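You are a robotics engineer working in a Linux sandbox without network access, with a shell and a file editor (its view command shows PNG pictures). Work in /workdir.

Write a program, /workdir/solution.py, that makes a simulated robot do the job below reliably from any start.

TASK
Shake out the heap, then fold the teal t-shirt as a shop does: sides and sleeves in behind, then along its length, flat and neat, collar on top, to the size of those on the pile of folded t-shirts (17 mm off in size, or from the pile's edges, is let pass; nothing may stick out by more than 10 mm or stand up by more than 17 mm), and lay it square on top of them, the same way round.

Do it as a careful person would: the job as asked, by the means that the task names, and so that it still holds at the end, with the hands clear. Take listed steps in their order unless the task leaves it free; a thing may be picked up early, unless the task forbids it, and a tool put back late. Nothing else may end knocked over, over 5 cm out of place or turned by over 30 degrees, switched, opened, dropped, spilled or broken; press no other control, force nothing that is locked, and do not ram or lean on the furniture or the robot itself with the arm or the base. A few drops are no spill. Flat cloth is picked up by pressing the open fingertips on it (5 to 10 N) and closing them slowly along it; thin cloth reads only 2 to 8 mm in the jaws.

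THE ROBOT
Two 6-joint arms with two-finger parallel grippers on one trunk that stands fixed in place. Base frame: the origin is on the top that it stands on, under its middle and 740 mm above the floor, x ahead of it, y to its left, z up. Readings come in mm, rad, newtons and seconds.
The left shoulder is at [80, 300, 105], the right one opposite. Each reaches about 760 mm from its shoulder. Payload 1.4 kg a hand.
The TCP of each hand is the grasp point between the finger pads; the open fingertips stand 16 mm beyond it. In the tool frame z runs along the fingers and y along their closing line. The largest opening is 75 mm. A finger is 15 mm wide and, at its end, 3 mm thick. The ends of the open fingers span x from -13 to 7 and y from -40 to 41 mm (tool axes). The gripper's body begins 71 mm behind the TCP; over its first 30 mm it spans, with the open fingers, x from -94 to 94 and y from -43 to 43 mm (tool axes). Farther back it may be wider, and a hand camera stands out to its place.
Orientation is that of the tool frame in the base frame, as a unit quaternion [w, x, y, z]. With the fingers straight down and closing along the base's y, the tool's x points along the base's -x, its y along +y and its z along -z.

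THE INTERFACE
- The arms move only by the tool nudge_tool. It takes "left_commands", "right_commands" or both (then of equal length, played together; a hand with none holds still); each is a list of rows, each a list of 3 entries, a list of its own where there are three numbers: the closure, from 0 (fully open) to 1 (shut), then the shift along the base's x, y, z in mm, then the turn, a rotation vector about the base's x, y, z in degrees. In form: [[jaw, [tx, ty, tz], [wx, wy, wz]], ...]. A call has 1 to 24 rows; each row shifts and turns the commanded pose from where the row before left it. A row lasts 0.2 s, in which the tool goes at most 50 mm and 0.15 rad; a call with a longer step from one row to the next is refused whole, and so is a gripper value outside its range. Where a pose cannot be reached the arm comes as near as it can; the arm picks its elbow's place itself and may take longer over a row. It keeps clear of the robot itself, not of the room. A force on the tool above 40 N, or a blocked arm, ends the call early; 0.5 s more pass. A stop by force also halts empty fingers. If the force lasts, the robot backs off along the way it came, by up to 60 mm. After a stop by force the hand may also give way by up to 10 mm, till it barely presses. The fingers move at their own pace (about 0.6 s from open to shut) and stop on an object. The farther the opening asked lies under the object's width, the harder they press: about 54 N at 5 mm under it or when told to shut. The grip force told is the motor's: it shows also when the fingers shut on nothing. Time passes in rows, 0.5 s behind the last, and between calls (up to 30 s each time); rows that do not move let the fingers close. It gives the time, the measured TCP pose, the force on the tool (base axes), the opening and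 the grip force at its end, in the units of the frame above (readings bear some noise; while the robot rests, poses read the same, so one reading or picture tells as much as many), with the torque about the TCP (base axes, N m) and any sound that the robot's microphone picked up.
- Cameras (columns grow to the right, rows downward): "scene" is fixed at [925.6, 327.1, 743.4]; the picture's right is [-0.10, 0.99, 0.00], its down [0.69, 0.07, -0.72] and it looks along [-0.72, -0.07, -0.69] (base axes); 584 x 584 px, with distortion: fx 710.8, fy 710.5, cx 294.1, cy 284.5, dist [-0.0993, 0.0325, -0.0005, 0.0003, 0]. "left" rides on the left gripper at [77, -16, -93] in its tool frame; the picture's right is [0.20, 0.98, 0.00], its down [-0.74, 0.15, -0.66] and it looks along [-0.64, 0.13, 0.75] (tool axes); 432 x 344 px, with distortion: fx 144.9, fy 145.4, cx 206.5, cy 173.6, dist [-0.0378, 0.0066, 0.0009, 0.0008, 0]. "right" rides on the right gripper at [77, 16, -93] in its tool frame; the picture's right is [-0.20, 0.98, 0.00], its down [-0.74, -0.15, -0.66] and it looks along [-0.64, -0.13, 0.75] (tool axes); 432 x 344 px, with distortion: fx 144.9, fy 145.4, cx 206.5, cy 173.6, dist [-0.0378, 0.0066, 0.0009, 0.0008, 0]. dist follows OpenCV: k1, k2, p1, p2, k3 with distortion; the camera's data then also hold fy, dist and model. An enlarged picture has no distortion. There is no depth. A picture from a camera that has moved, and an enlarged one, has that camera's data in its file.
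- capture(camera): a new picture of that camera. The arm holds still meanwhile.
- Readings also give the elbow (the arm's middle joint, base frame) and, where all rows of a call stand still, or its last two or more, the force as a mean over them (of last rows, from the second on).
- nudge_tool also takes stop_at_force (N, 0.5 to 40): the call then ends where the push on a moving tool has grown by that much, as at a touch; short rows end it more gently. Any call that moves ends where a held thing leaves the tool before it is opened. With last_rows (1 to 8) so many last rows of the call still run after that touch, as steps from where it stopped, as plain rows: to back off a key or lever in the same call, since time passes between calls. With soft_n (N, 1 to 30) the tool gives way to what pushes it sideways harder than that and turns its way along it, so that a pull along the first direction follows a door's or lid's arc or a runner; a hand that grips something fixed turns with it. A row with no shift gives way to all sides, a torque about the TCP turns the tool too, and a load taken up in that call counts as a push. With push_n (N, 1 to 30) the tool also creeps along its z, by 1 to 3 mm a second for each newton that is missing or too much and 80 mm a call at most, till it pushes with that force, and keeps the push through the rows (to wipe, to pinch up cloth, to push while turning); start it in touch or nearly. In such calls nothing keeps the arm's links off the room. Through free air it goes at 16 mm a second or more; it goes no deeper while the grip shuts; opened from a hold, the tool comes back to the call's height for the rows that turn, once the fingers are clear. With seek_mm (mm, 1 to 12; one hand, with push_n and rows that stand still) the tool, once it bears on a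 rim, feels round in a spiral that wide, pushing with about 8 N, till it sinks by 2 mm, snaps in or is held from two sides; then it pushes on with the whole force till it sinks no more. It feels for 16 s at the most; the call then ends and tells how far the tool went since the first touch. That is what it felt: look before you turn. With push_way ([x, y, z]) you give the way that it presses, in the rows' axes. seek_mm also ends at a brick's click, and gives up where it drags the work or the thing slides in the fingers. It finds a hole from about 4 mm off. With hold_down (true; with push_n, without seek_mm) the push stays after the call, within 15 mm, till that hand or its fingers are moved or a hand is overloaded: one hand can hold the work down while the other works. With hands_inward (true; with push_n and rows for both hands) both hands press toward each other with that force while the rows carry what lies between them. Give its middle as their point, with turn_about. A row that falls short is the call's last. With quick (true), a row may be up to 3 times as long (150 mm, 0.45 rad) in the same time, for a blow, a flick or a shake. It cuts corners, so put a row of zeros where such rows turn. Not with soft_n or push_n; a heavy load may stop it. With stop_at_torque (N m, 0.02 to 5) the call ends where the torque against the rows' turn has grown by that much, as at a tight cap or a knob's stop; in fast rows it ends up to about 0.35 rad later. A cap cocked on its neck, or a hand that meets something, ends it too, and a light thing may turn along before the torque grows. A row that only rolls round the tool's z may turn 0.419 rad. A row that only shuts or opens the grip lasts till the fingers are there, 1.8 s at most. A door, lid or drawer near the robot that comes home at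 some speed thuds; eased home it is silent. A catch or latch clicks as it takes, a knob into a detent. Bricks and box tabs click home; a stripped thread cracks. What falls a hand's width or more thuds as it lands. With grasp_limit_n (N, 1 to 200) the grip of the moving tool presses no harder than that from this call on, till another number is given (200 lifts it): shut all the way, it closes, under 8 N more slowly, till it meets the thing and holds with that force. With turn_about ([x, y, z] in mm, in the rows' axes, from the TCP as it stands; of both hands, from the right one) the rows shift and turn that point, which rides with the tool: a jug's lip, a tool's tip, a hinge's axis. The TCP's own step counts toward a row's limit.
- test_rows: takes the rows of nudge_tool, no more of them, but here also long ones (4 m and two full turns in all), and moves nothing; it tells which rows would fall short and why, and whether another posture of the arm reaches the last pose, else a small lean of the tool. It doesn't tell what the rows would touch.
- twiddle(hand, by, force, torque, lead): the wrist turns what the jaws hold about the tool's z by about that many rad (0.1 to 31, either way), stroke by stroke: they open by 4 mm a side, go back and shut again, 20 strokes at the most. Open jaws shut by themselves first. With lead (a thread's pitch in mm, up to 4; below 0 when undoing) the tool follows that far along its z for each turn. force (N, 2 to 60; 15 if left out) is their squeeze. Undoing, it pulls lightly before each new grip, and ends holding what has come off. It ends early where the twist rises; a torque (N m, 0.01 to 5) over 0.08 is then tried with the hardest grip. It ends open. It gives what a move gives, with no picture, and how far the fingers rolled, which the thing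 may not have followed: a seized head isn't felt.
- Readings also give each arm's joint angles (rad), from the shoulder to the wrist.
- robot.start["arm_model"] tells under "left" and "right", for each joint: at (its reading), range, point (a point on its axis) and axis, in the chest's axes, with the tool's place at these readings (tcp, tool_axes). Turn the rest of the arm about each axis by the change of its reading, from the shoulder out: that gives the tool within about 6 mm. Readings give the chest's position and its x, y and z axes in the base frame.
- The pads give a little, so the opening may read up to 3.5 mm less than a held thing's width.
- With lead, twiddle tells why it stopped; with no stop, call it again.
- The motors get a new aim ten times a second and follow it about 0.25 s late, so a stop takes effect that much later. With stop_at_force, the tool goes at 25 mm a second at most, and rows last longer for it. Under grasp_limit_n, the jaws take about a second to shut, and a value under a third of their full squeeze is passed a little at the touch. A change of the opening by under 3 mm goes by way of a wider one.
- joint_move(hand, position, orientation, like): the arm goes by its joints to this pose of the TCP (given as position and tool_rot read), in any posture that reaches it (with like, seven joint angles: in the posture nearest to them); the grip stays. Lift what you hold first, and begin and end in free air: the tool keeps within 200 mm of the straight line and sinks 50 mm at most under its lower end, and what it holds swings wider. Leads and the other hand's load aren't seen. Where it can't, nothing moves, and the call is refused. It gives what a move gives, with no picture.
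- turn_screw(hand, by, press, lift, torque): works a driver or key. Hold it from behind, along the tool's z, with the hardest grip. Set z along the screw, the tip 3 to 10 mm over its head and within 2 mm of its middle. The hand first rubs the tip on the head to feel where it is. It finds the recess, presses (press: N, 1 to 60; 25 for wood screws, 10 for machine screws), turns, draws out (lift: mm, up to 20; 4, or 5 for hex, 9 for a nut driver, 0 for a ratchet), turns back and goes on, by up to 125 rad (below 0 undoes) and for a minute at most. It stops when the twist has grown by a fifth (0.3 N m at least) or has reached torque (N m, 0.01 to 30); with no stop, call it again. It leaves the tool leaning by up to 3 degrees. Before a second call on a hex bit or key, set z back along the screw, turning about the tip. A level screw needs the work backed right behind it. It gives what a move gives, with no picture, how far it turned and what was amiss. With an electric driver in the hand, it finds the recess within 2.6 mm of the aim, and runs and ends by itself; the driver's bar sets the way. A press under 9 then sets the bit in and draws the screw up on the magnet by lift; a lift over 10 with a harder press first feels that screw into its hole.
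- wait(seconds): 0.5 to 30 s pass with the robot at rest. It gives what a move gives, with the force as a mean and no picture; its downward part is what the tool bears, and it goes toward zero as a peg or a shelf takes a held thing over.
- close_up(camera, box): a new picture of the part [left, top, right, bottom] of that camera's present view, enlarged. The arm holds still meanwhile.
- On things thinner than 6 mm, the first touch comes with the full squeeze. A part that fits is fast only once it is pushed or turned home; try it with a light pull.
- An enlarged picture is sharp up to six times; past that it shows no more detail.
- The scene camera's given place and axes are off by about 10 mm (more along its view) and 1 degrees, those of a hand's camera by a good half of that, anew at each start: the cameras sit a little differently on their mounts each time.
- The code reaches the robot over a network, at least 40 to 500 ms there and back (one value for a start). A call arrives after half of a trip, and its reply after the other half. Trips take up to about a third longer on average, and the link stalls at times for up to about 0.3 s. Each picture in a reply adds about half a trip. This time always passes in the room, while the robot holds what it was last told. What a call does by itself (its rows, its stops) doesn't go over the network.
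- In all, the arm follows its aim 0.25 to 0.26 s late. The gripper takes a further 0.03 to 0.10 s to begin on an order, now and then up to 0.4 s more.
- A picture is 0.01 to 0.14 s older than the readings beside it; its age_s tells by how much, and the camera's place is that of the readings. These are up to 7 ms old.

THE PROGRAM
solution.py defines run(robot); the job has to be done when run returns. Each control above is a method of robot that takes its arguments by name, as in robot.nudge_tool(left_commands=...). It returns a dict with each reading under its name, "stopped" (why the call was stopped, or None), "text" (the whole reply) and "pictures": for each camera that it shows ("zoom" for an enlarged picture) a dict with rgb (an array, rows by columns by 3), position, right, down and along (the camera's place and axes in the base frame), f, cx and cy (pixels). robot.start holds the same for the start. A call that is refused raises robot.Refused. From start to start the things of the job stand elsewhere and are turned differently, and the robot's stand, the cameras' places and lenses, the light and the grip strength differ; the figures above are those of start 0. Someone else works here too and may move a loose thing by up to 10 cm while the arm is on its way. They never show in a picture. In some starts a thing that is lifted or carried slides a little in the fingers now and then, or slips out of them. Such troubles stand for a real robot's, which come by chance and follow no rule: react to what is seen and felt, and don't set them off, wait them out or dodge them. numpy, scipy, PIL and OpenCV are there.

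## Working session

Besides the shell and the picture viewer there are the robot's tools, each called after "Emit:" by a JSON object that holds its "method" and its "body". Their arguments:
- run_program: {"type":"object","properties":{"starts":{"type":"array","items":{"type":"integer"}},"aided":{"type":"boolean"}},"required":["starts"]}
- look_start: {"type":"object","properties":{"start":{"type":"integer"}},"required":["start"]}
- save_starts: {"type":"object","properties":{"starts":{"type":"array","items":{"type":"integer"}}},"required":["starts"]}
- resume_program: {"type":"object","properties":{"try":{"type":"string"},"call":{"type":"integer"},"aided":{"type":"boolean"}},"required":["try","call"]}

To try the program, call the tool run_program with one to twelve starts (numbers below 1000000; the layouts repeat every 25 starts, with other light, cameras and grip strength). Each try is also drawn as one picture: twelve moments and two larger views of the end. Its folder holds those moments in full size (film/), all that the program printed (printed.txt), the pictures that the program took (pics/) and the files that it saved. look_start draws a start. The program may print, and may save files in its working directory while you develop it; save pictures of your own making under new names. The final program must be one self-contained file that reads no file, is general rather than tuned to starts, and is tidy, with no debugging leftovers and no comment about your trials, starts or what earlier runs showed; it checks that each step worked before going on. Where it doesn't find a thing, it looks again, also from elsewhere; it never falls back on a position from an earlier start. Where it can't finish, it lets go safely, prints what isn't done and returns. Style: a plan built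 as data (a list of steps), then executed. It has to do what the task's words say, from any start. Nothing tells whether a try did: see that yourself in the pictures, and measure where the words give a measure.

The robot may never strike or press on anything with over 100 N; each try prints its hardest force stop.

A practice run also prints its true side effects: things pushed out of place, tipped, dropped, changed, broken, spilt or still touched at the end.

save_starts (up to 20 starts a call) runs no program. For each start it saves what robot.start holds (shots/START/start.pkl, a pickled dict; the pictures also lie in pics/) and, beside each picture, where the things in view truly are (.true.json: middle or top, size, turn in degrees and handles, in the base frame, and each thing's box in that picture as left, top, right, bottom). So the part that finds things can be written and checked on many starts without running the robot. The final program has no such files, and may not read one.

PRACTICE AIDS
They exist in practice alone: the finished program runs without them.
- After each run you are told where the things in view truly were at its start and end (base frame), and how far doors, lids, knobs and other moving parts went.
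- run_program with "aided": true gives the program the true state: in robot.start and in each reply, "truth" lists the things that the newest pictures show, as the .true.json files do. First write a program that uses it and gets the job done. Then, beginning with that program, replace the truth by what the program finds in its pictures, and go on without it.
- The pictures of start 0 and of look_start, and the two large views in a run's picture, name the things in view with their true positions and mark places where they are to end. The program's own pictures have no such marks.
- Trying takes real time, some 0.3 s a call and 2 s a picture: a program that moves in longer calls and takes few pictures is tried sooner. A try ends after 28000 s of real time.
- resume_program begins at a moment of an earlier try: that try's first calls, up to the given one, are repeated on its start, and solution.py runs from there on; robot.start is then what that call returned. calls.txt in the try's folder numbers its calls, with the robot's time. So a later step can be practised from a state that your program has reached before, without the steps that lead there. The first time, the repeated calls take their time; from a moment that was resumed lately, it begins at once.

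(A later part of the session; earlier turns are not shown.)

View /workdir/dev/m1.png

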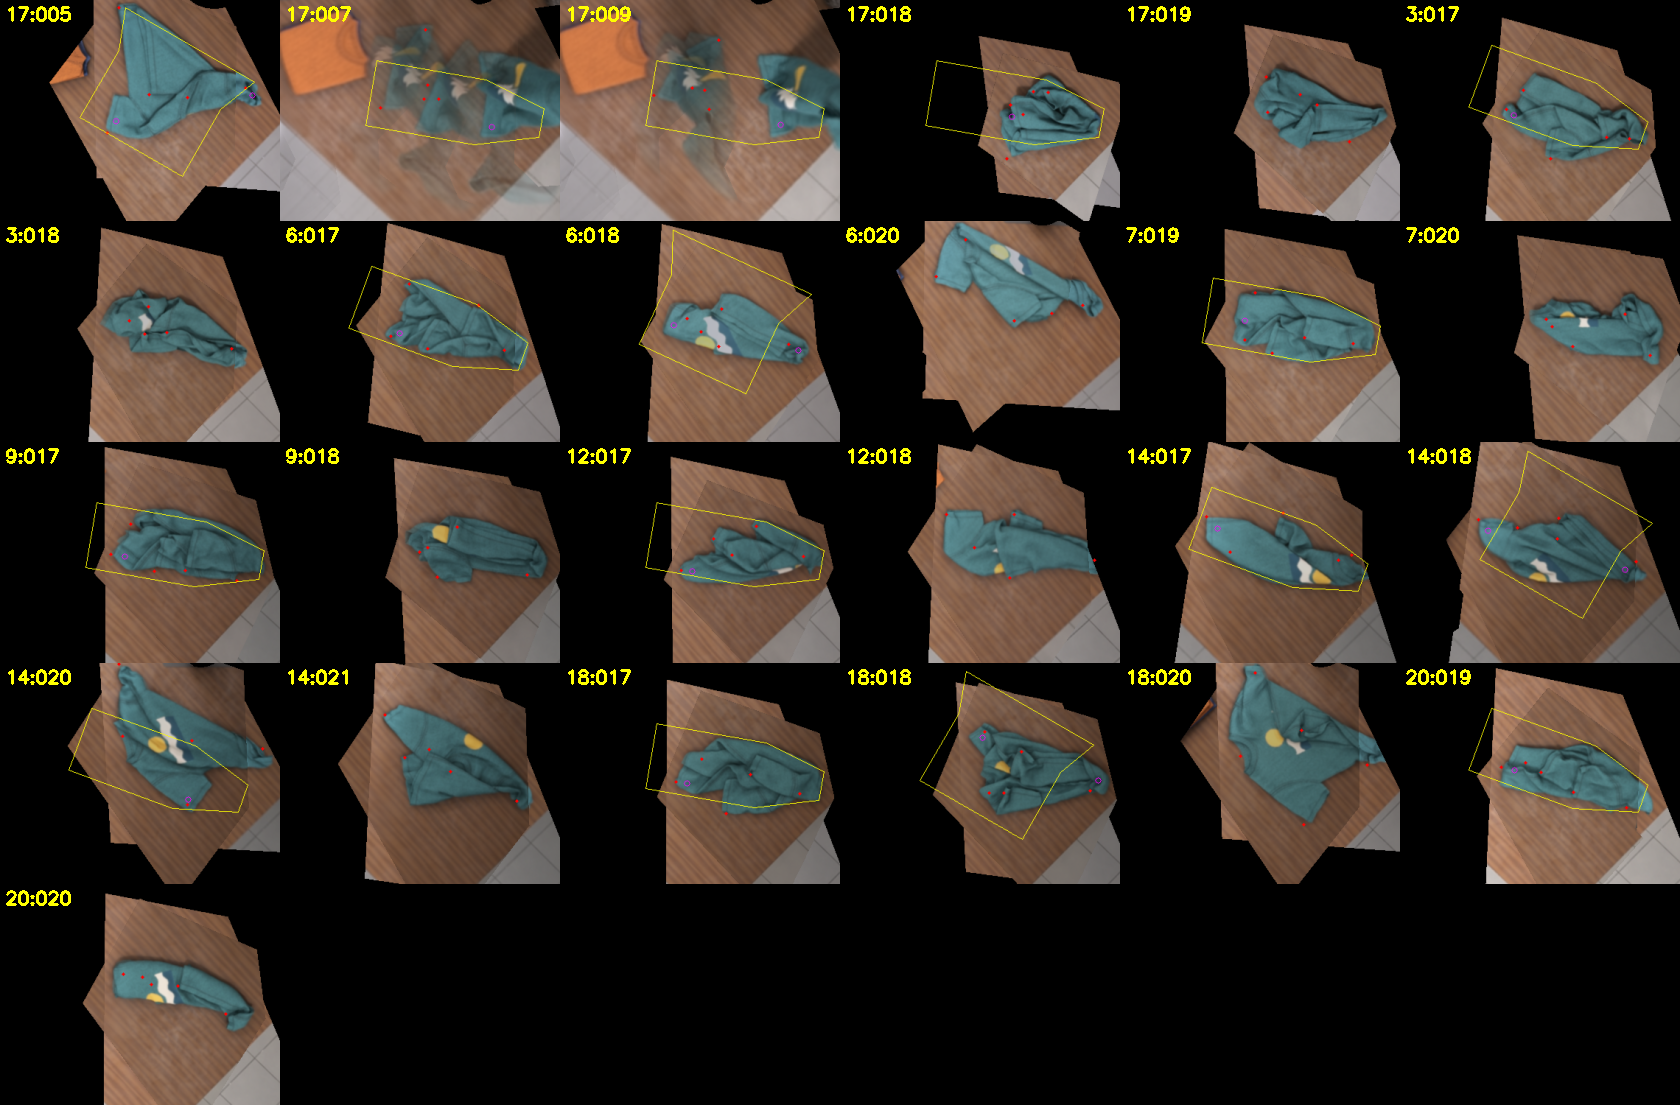

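```bash
cd /workdir/dev; ls; wc -l src/*.py; cat x_var.py; cat hooks.py; cat build.py
```

```text
__pycache__
arm.py
bot2.py
bot3.py
bot4.py
build.py
built.py
exp_final1.py
fitcol.py
geo.py
hooks.py
jerr.py
kin.py
lg.sh
log.txt
m1.png
m2.png
manh.py
mock.py
mont.py
rect.py
replay.py
see.py
src
src_048
src_050
src_052
src_053
src_054
src_055
srect.py
survey_search.py
t1.py
tops.py
two.sh
vw.py
x_aided.py
x_final.py
x_probe.py
x_probe2.py
x_probe3.py
x_var.py
  259 src/a_model.py
  176 src/b_arms.py
  232 src/c_eyes.py
  144 src/d_things.py
   65 src/e_shirt.py
  170 src/f_bench.py
  281 src/g_job.py
   43 src/h_run.py
 1370 total
_S=[1,3,6,7,9,10,12,14,17,18,20,23]; _i=_S.index(_START) if _START in _S else _START
V.update(half=(38,32)[_i%2],first=-10,second=(-3,1)[_i//2%2],hem=-6,crease=-6)
def out_of_time(taken,index): return (_time.time()-_T0)/60>(47 if index>2 else 43)
_faults=Job.faults
Job.faults=lambda self:_faults(self)+['forced']
_run=run
def run(robot):
    trace('VARIANT',V)
    try: _run(robot)
    except Exception:
        import traceback; trace('CRASH',traceback.format_exc())
    trace('END min',round((_time.time()-_T0)/60))
import time as _time, pickle as _pickle, os as _os, inspect as _inspect
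np.set_printoptions(linewidth=220, suppress=True)
_T=[_time.time()]; _LOG=[]; _N=[0]
def trace(*a):
    with open('log.txt','a') as f: print(*a,file=f)
def _f(v): return ','.join(str(int(round(x))) for x in v)
def trace_move(arms,rows):
    r=arms.reply; who=[f.function for f in _inspect.stack(0)[3:5]]; now=_time.time()
    extra=[l for l in r['text'].split('\n') if l and not any(l.startswith(x) for x in('left_','right_','time_s','chest','left joints','right joints','hardest','stops so','stopped'))]
    msg=f"  {who[1]}.{who[0]} t={r['time_s']} r{now-_T[0]:.0f}"; _T[0]=now
    for h in rows[0]:
        p=fingertips(h,arms.measured(h)); msg+=f" | {h[0]} {_f(p)} e {_f(p-fingertips(h,rows[-1][h][0]+arms.offset[h]) if np.abs(rows[-1][h][0]+arms.offset[h]-arms.joints[h]).max()>.3 else p-arms.tip(h))} F {_f(r[h+'_force'])} op {r[h+'_opening']}"
    if len(rows[0])==2: msg+=f" gap {gaps(*[chain(h,arms.measured(h))[2] for h in HANDS]).min():.0f}"
    trace(msg,r['stopped'] or '',extra or '')
def describe(Q,hands=HANDS):
    out=[]
    for h in hands:
        R=chain(h,Q[h])[1]; y=ridge_of(R); out.append(f"{h[0]} yaw {y:.0f} tilt {math.degrees(math.atan2(R[:,2]@heading(y),-R[2,2])):.0f} lean {math.degrees(math.asin(R[2,1])):.0f}")
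    return out
def keep(name,**things):
    _N[0]+=1; _pickle.dump(things,open(f'k{_N[0]:03d}_{name}.pkl','wb'))
def truth_of(robot,camera='scene'):
    r=robot.capture(camera=camera); return next((t for t in r.get('truth') or [] if 'teal' in t['name']),None)
def scene_zoom(robot,points):
    import sys; sys.path.insert(0,'/workdir/dev'); from geo import project
    d=_pickle.load(open('/workdir/shots/%d/start.pkl'%int(_os.getcwd().split('start')[-1]),'rb'))['pictures']['scene']; uv=project(d,np.array(points,float)); H,W=d['rgb'].shape[:2]; lo=np.clip(uv.min(0),0,[W-60,H-60]); hi=np.clip(uv.max(0),lo+50,[W,H])
    r=robot.close_up(camera='scene',box=[int(v) for v in(*lo,*hi)]); t=next((t for t in r.get('truth') or [] if 'teal' in t['name']),None)
    if t: trace('    ',str([t['own_corners'],t['neck'],t['corners']]).replace('.0','').replace(' ',''),t['lies_open'],t['top_z'])
def record(bench,views,height):
    c=bench.cloth; t=truth_of(bench.arms.robot,views[0].hand) if AIDED[0] else None
    for v in views: v.__class__=View
    keep('cloth',views=[v.__dict__ for v in views],wood=bench.eyes.wood,height=height,truth=t,outline=c.outline,print=c.print,time=bench.arms.reply['time_s'])
    im=np.zeros(MAP.shape[:2]+(3,),np.float32); n=np.zeros(MAP.shape[:2])
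    for v in views:
        tone,seen=v.from_above(height); w=seen/(np.linalg.norm(MAP-v.position[:2],axis=-1)**2+200**2)**4*1e20; im+=np.exp(tone-bench.eyes.wood[v.hand]+np.log([150,112,86]))*w[...,None]; n+=w
    im=np.clip(im/(n[...,None]+1e-9)-8,0,255).astype(np.uint8); _TOP[:]=[im]
    for p in (t['own_corners']+[t['neck']] if t else []): cv2.circle(im,tuple(to_cells(p).astype(int).tolist()),2,(255,0,0),-1)
    save_top()
    trace(f'SEEN k{_N[0]:03d} area {c.area:.0f} mid {_f(c.middle)} print {None if c.print is None else _f(c.print)}',t and (str([t['own_corners'],t['neck']]).replace('.0','').replace(' ',''),t['lies_open'],t['top_z']) or '')
def save_top(): cv2.imwrite(f'top{_N[0]:03d}.png',np.ascontiguousarray(_TOP[0].transpose(1,0,2)[70:420,170:620,::-1]))
def mark(points,colour=(255,0,255),line=False):
    if not _TOP: return
    P=to_cells(np.array([np.asarray(p)[:2] for p in points])).round().astype(np.int32)
    if line: cv2.polylines(_TOP[0],[P],True,colour,1)
    else:
        for p in P: cv2.circle(_TOP[0],tuple(p.tolist()),4,colour,1)
    save_top()
_TOP=[]; AIDED=[True]
def glance(b):
    r=b.arms.robot.capture(camera='scene'); t=next((t for t in r.get('truth') or [] if 'teal' in t['name']),None)
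    keep('glance',pic=r['pictures']['scene'],tips={h:b.arms.tip(h) for h in HANDS},truth=t)
    if r['pictures']['scene'] is not None: cv2.imwrite(f'gl{_N[0]:03d}.jpg',r['pictures']['scene']['rgb'][...,::-1])
    if t: trace(f'     gl{_N[0]:03d}',str([t['own_corners'],t['neck']]).replace('.0','').replace(' ',''),t['lies_open'],t['top_z'])
    b.glanced=t; b.scene=r['pictures']['scene']
_T0=_time.time(); _START=int(_os.getcwd().split('start')[-1]) if 'start' in _os.getcwd() else 0; V={}; CAP=[45,58]
def out_of_time(taken,index):
    m=(_time.time()-_T0)/60; return m>CAP[1] or (index<3 and m>CAP[0]-8*(2-index))
def final_look(job):
    scene_zoom(job.arms.robot,[job.pile.frame(i,j,z) for i in(-140,140) for j in(-130,130) for z in(0,90)])
    r=job.arms.robot.capture(camera='scene'); keep('truth',truth=r.get('truth'))
# build.py [final] [extra files]: concatenates src/*.py into solution.py
import sys,glob
final='final' in sys.argv; extra=[a for a in sys.argv[1:] if a!='final']
parts=[open(f).read() for f in sorted(glob.glob('/workdir/dev/src/*.py'))]
if final: text='\n\n'.join(''.join(l for l in p.splitlines(True) if not l.rstrip().endswith('#dev')) for p in parts)
else: text='\n\n'.join([parts[0],open('/workdir/dev/hooks.py').read()]+parts[1:]+[open(f).read() for f in extra])
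open('/workdir/solution.py','w').write(text); open('/workdir/dev/built.py','w').write(text)
```

```bash
cd /workdir/dev; cat src/g_job.py src/h_run.py
```

```text
# ------------------------------------------------------------------ the job

Laid = collections.namedtuple('Laid', 'how frame')      # how the last step left the shirt, and in which frame


def distance(first, second):
    return np.linalg.norm(first[:2] - second[:2])


class Job(Bench):
    """The steps by which the shirt gets from the heap onto the pile."""

    def __init__(self, robot):
        super().__init__(robot)
        self.side = 1                   # 1 where the pile lies to the right of the free table, else -1
        self.laid = Laid('heaped', None)
        self.rounds = 0                 # how often the shirt has been laid on the pile

    def survey(self):
        views = self.eyes.calibrate()
        self.top = free_top(self.eyes, views)
        self.pile = self.planner.pile = Pile(self.eyes, views)
        self.side = 1 if self.pile.frame.origin[1] < 0 else -1
        keep('survey', top=self.top, pile=dict(self.pile.__dict__, frame=(self.pile.frame.origin, self.pile.frame.angle)), errors=self.eyes.errors, wood=self.eyes.wood)  #dev
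        trace(_time.ctime(), 'pile', _f(self.pile.frame.origin), round(self.pile.frame.angle), round(self.pile.length), round(self.pile.width), self.pile.height)  #dev
        self.find_cloth(Cloth(self.eyes, views, 4).middle)

    def crease(self, side):
        """How far the crease on that side lies from the shirt's axis, at the collar and at the hem.

        It narrows toward the collar, since the shoulders spread again when the sleeves hang in the last fold."""
        return self.pile.width / 2 + np.array([V['first'] if side == self.side else V['second'], V['hem']])

    # what the steps need to see

    def face_down(self):
        return flat_shirt(self.cloth, 18) if self.cloth.print is None else None

    def loose_end(self):
        """The end to hang the cloth from: what hung lowest, one that brings the front to the top, or a pointed one."""
        cloth, shirt, (how, frame) = self.cloth, self.face_down(), self.laid
        if shirt:
            return cloth.outline[(shirt.local(cloth.outline) @ [-1, self.side]).argmax()]
        if how in ('loosened', 'strung', 'spread'):
            return cloth.outline[frame.local(cloth.outline)[:, 0].argmin()]
        if how != 'heaped' and cloth.chest:
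            return cloth.outline[(cloth.chest.local(cloth.outline) @ [1, -0.7 * self.side]).argmax()]
        return min(cloth.ends(), key=cloth.bluntness)

    def far_corners(self):
        """Two corners to spread the cloth by: its ends, or what hung lowest and the end that is farther from that."""
        cloth, (how, frame) = self.cloth, self.laid
        if not (how == 'strung' or (how == 'spread' and cloth.area > OPENED)):
            return None
        corners = cloth.ends()
        if how == 'spread' and not (cloth.chest and cloth.chest.ahead @ frame.ahead > 0.8):
            ahead, left = frame.local(cloth.outline).T
            lowest = cloth.outline[ahead.argmin()]
            corners = lowest, max(cloth.outline[[left.argmin(), left.argmax()]], key=lambda end: distance(end, lowest))
        corners = self.shared_out(corners)
        face_up = not cloth.chest or level(corners[1] - corners[0]) @ cloth.chest.left > 0
        return corners if face_up and distance(*corners) > 355 and in_reach(zip(HANDS, corners), 40) else None

    def hem(self):
        """Grips at both corners of the hem."""
        found = self.cloth.area > OPENED and not self.face_down() and hem_of(self.cloth, 6)
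        if not found:
            return None
        hem, half = found
        inside = 55 if self.laid.how == 'flat' and half < HALF_WIDTH - 12 else 28       # clear of a corner that is turned over
        points = self.shared_out([hem(14, side * (half - inside), 2) for side in (1, -1)])
        return {hand: (point, hem.angle) for hand, point in zip(HANDS, points)} if in_reach(zip(HANDS, points)) else None

    def along_crease(self, shirt, side):
        """Grips at both ends of the crease on that side of the shirt."""
        (collar_hand, hem_hand), (collar, hem) = HANDS[::self.side], self.crease(side)
        spots = shirt.place(np.linspace((0, side * collar), (-450, side * hem), 226))
        footing = self.cloth.footing(spots, shirt.angle)
        if (footing > 12).sum() < 150:
            return None
        points = {collar_hand: spots[footing > 5][0], hem_hand: spots[footing > 12][-1]}
        return {hand: (level(point, 2), shirt.angle) for hand, point in points.items()} if in_reach(points.items()) else None

    def first_crease(self):
        shirt = flat_shirt(self.cloth)
        return self.along_crease(shirt, self.side) if shirt and face_up(self.cloth, shirt) else None

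    def folded_side(self, sides):
        """The shirt's frame, if it lies face up with these sides folded in along their creases."""
        if self.laid.how != 'folded':
            return None
        edges = np.concatenate([np.linspace(*np.c_[[0, -450], side * (self.crease(side) + 4)], 16)[2:13] for side in sides])
        shirt, misfit = self.cloth.fitted(self.laid.frame, np.r_[edges, COLLAR_MARKS])
        trace('  sides?', _f(shirt.origin[:2]), round(shirt.angle), _f(misfit), _f(extent(self.cloth, shirt)), self.cloth.print is not None and _f(shirt.local(self.cloth.print)))  #dev
        neat = np.percentile(np.abs(misfit), 90) < 18 and np.ptp(extent(self.cloth, shirt)) > SHORTEST - 10
        return shirt if neat and face_up(self.cloth, shirt) else None

    def second_crease(self):
        shirt = self.folded_side([self.side])
        return shirt and self.along_crease(shirt, -self.side)

    def strip(self):
        return self.folded_side([1, -1])

    def faults(self):
        """What is amiss with the folded shirt on the pile."""
        cloth, pile = self.cloth, self.pile
        ahead, left = pile.frame.local(cloth.outline).T
        half = np.array([pile.length, pile.width]) / 2 + RIM
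        beyond = np.array([[-ahead.min(), -left.min()], [ahead.max(), left.max()]]) - half
        flanks = np.abs(ahead + 15) < half[0] - 35
        edges = [-left[flanks & (left < 0)], left[flanks & (left > 0)], -ahead[(np.abs(left) < half[1] - 30) & (ahead < 0)]]
        if np.abs(beyond).max() > 60 or not all(map(len, edges)):
            return ['it is not on the pile']
        bulge = max(side - np.median(edge) for side, edge in zip((-left.min(), left.max(), -ahead.min()), edges))
        hump = cloth.hump(pile.frame)
        trace('RESULT back,right,front,left', _f(beyond.ravel()), 'size', _f(beyond.sum(0)), 'bulges', _f([side - np.median(edge) for side, edge in zip((-left.min(), left.max(), -ahead.min()), edges)]), 'hump', hump, 'pile', round(pile.length), round(pile.width), pile.height); mark(outline_of(pile.mask), (255, 128, 0), True); final_look(self)  #dev
        checks = {'it is not the right way round': cloth.chest and cloth.chest.ahead @ pile.frame.ahead > 0.9,
                  'it is off in size': np.abs(beyond.sum(0)).max() <= 14,
                  "it is off the pile's edges": -14 <= beyond.min() and beyond.max() <= 10,
                  'a part sticks out': bulge <= 10,
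                  'a part stands up': hump <= 15}
        return [fault for fault, passed in checks.items() if not passed]

    def on_pile(self):
        if self.laid.how != 'piled':
            return None
        faults = self.faults()
        if faults:
            print('not good enough:', '; '.join(faults))
            trace('FAULTS', faults)  #dev
        return None if faults else self.cloth

    # the steps

    def string_out(self, end):
        """Hang the cloth from one end and lay it out in a line: its lowest corner becomes the other end."""
        hand = min(HANDS, key=lambda each: straining(each, end) + 600 * (MIRROR[each] == self.side))
        yaw = bearing(level(end) - BASE[hand])
        point = self.lying_at(self.cloth.hold_near(end, yaw))
        far_hand = other(hand)
        angles = {angle: 0.0 for angle in range(0, 360, 10) if MIRROR[hand] * heading(angle)[1] < -0.3}
        frame = self.place_for(angles, mirrored([(20, 40), (-150, 90), (-450, 90)]),
                               [(hand, 0, 0, FARTHEST), (hand, -430, 0, FARTHEST), (far_hand, -430, 0, 560)])
        above = (level(self.cloth.middle) + frame(-400)) / 2
        reach = level(above - BASE[hand])
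        above += reach * (np.clip(np.linalg.norm(reach), 300, 480) / np.linalg.norm(reach) - 1)
        lift, lay = [point + 50 * UP, above + 590 * UP], [frame(-430, 0, 490), frame(-30, 0, 50), frame(0, 0, 15)]
        self.pinch({hand: (point, yaw)}, {hand: lift})
        for way in (lift, lay):
            turn = bearing(way[-1] - BASE[hand]) - bearing(self.arms.tip(hand) - BASE[hand])
            self.carry({hand: way}, step=36, turn=turn)
        fingers = chain(hand, self.arms.joints[hand])[1][:, 2]
        self.arms.release([hand], {hand: -40 * fingers})
        self.find_cloth(frame(-230))
        return Laid('loosened' if self.laid.how in ('folded', 'piled') else 'strung', frame)

    def hang_and_lay(self, grips, span, path, angles, outline, later, shake=False, **manner):
        """Let the cloth hang taut between both hands, and lay it down along a path of (ahead, up) in a frame.

        That frame is chosen among the angles, for the outline and for the points that the hands must reach later."""
        way = 1 if heading(next(iter(angles)))[0] > 0 else -1
        ends = [(hand, ahead, -way * MIRROR[hand] * span / 2, farthest) for hand in HANDS
                for ahead, farthest in ((0, 620), (path[0][0], 670))]
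        frame = self.place_for(angles, outline, ends + later)
        lay = np.array([[*frame(ahead, 0, up), 90 + wrap(frame.angle + 90 * way - 90), span] for ahead, up in path])
        first, last = pose_of({hand: grip[0] for hand, grip in grips.items()}), lay[0] + [0, 0, 35, 0, 0]
        lift = [first + [0, 0, 45, 0, 0]]
        for share in (0.15, 0.4, 0.7, 1):
            pose = first + (last - first) * share
            pose[:2] += (self.cloth.middle - (first[:2] + last[:2]) / 2) * 2 * share * (1 - share)
            pose[2] = last[2] * min(1, 0.25 + 1.7 * share)
            lift.append(pose)
        self.pinch(grips, abreast([*lift, *lay]), **manner)
        self.carry(abreast(lift), step=30)
        glance(self)  #dev
        taut = distance(*(fingertips(hand, self.arms.measured(hand)) for hand in HANDS))
        last[4] = lay[:, 4] = min(span, taut + 14)
        if shake:
            self.shake(last)
        self.carry(abreast(lay), step=24)
        self.arms.release(HANDS)
        self.find_cloth(frame(path[0][0] / 2))
        return frame

    def shake(self, pose):
        still = {hand: self.arms.joints[hand] for hand in HANDS}
        raised = self.planner.route(still, abreast([pose + [0, 0, 70, 0, -10]]), 200)[0][-1]
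        self.arms.play([raised, raised, still, still] * 2, quick=True)

    def shared_out(self, corners):
        """Two corners, for the left hand and the right one."""
        def cost(pair):
            crossing = max(0, abs(wrap(bearing(pair[0] - pair[1]) - 90)) - 90)
            return sum(straining(hand, corner, 630) for hand, corner in zip(HANDS, pair)) + 5 * crossing ** 2

        return min(itertools.permutations(corners), key=cost)

    def spread(self, corners):
        """Shake the cloth by two corners and lay it out toward the robot."""
        yaw = bearing(corners[0] - corners[1])
        points = [self.lying_at(self.cloth.hold_near(corner, yaw)) for corner in corners]
        span = max(distance(*corners) + 10, SLEEVE_SPAN) - sum(map(distance, points, corners))
        lower_corners = [(hand, -290, MIRROR[hand] * 130, FARTHEST) for hand in HANDS]
        frame = self.hang_and_lay({hand: (point, yaw) for hand, point in zip(HANDS, points)}, span,
                                  [(-310, 325), (-35, 45), (0, 10)], dict.fromkeys(range(140, 221, 5), 0.0),
                                  mirrored([(10, span / 2), (-100, 160), (-310, 160)]), lower_corners, shake=True)
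        return Laid('spread', frame)

    def spread_from_hem(self, grips):
        """Hang the shirt from the corners of its hem and lay it out with the collar toward the robot."""
        span, length = distance(grips['left'][0], grips['right'][0]) - 20, 411
        collar_hand, hem_hand = HANDS[::self.side]
        crease_ends = [(collar_hand, 35 - length, -90 * self.side, FARTHEST), (hem_hand, -5, -90 * self.side, 605)]
        outline = mirrored([(20, 150), (-190, 155), (-290, 190), (-length, 70)])
        frame = self.hang_and_lay(grips, span, [(-length, length + 15), (-35, 45), (0, 10)],
                                  dict.fromkeys(range(-30, 31, 3), 0.0), outline, crease_ends, inward=14)
        return Laid('flat', frame)

    def fold_first_side(self, grips):
        """Hang the shirt from the line of one crease and lay it down onto the side that hangs beyond it."""
        side, half = self.side, self.pile.width / 2
        span = distance(grips['left'][0], grips['right'][0]) + 14
        best = bearing([math.copysign(1, self.pile.frame.ahead[0]), side])
        angles = {best + 90 * side + turn: 1.0 * turn ** 2 for turn in range(-30, 31, 3)}
        next_crease = [(hand, 25 - 2 * half, MIRROR[hand] * span / 2, FARTHEST) for hand in HANDS]
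        outline = np.array([(25, 205), (-210, 205), (-220, 0), (-280, -110), (-210, -190), (25, -215)]) * [1, side]
        frame = self.hang_and_lay(grips, span, [(-265, 320), (-250, 255), (-35, 45), (0, 8)], angles, outline, next_crease)
        return Laid('folded', Frame(frame(25 - half, -side * (span / 2 + 30)), frame.angle - 90 * side))

    def fold_second_side(self, grips):
        """Lift the other crease over the shirt and lay it back, so that the side slides in behind."""
        collar_hand, hem_hand = HANDS[::self.side]
        lift, lay = {}, {}
        collar, hem = self.pile.width - np.array([26, 22])
        for hand, stretch, rise, peak in ((collar_hand, 7, collar, collar + 36), (hem_hand, -7, hem, hem)):    # the sleeve must hang free
            way = [Frame(*grips[hand])(stretch, self.side * inward, up)
                   for inward, up in ((20, 35), (80, 115), (rise - 12, peak), (rise, rise), (25, 32), (0, 8))]
            lift[hand], lay[hand] = way[:3], way[3:]
        self.pinch(grips, {hand: lift[hand] + lay[hand] for hand in HANDS})
        self.carry(lift, step=20)
        glance(self)  #dev
        self.carry(lay, step=15)
        self.arms.release(HANDS)
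        self.find_cloth(self.laid.frame(-215), 6)
        return self.laid

    def fold_onto_pile(self, shirt):
        """Lift the strip by its middle, so that it hangs doubled, and lay it on the pile with the collar's half on top."""
        pile = self.find_pile()
        way = 1 if shirt.ahead[0] < 0 else -1
        crease, top = V['crease'] - pile.length, pile.height + 20
        grips = {hand: (shirt(crease, way * MIRROR[hand] * V['half'], 3), shirt.angle + 90) for hand in HANDS}
        first = pose_of({hand: grips[hand][0] for hand in HANDS}) + [0, 0, 0, 0, 4]
        line = first[3] + wrap(pile.frame.angle - shirt.angle)
        lay = [[*pile.frame(ahead - pile.length / 2, 0, top + up), line, first[4]]
               for ahead, up in ((246, 222), (236, 200), (77, 50), (33, 18))]
        lift = [first + [0, 0, 60, 0, 0], *np.linspace(first + [0, 0, top + 222, 0, 0], lay[0], 3)]
        leans = [0, 25 * way, 40 * way]
        self.pinch(grips, abreast(lift + lay[1:]), [0] * 4 + leans, jaw=WIDE_OPEN, force=9, rows=12, least=4.5)
        self.carry(abreast(lift[:2]), step=20)
        scene_zoom(self.arms.robot, [shirt(i - 215, j, z) for i in (-150, 150) for j in (-170, 170) for z in (0, 300)])  #dev
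        self.carry(abreast(lift[2:]), step=20)
        glance(self)  #dev
        self.carry(abreast(lay[1:]), step=13, leans=leans)
        trace('   ', describe(self.arms.joints)); glance(self)  #dev
        self.arms.release(HANDS, dict.fromkeys(HANDS, -45 * pile.frame.ahead + 8 * UP))
        self.rounds += 1
        self.find_cloth(pile.frame.origin, top + 8)
        return Laid('piled', pile.frame)

    def recover(self):
        """After a trouble: let go, and look at the shirt anew."""
        for _ in range(4):
            try:
                self.let_go()
                return self.find_cloth(self.cloth.middle)
            except Trouble as trouble:
                print('still in trouble:', trouble)
                trace('TROUBLE again', trouble)  #dev
        raise Trouble('the hands and the shirt could not be put in order')
Step = collections.namedtuple('Step', 'name needs act')     # needs() gives what act works on, or None
MOST_STEPS = 30


def carry_out(job, plan):
    """Always take the latest step of the plan that the shirt is ready for; folds only in their order."""
    taken = []
    while len(taken) < MOST_STEPS:
        latest = max(3, taken[-1] + 1 if taken else 0)
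        if len(taken) > 2 and len(set(taken[-3:])) == 1 and taken[-1] > 0:
            latest = 0
        index, subject = next((i, subject) for i in range(latest, -1, -1) if (subject := plan[i].needs()) is not None)
        if plan[index].act is None:
            return True
        if out_of_time(taken, index): return False  #dev
        print(plan[index].name)
        trace('OP', plan[index].name, 'min', round((_time.time() - _T0) / 60))  #dev
        taken.append(index)
        try:
            job.laid = plan[index].act(subject)
        except Trouble as trouble:
            print('trouble:', trouble)
            trace('TROUBLE', trouble); glance(job)  #dev
            job.recover()
    return False


def run(robot):
    job = Job(robot)
    plan = [Step('string the heap out', job.loose_end, job.string_out),
            Step('shake it out by two corners', job.far_corners, job.spread),
            Step('lay it flat from its hem', job.hem, job.spread_from_hem),
            Step('fold the first side in behind', job.first_crease, job.fold_first_side),
            Step('fold the second side in behind', job.second_crease, job.fold_second_side),
            Step('fold it along its length onto the pile', job.strip, job.fold_onto_pile),
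            Step('done', job.on_pile, None)]
    try:
        job.survey()
        done = carry_out(job, plan)
    except Trouble as trouble:
        print('giving up:', trouble)
        done = False
    print('The teal shirt lies folded on the pile.' if done else 'Not done: the teal shirt is not neatly folded on the pile.')
```

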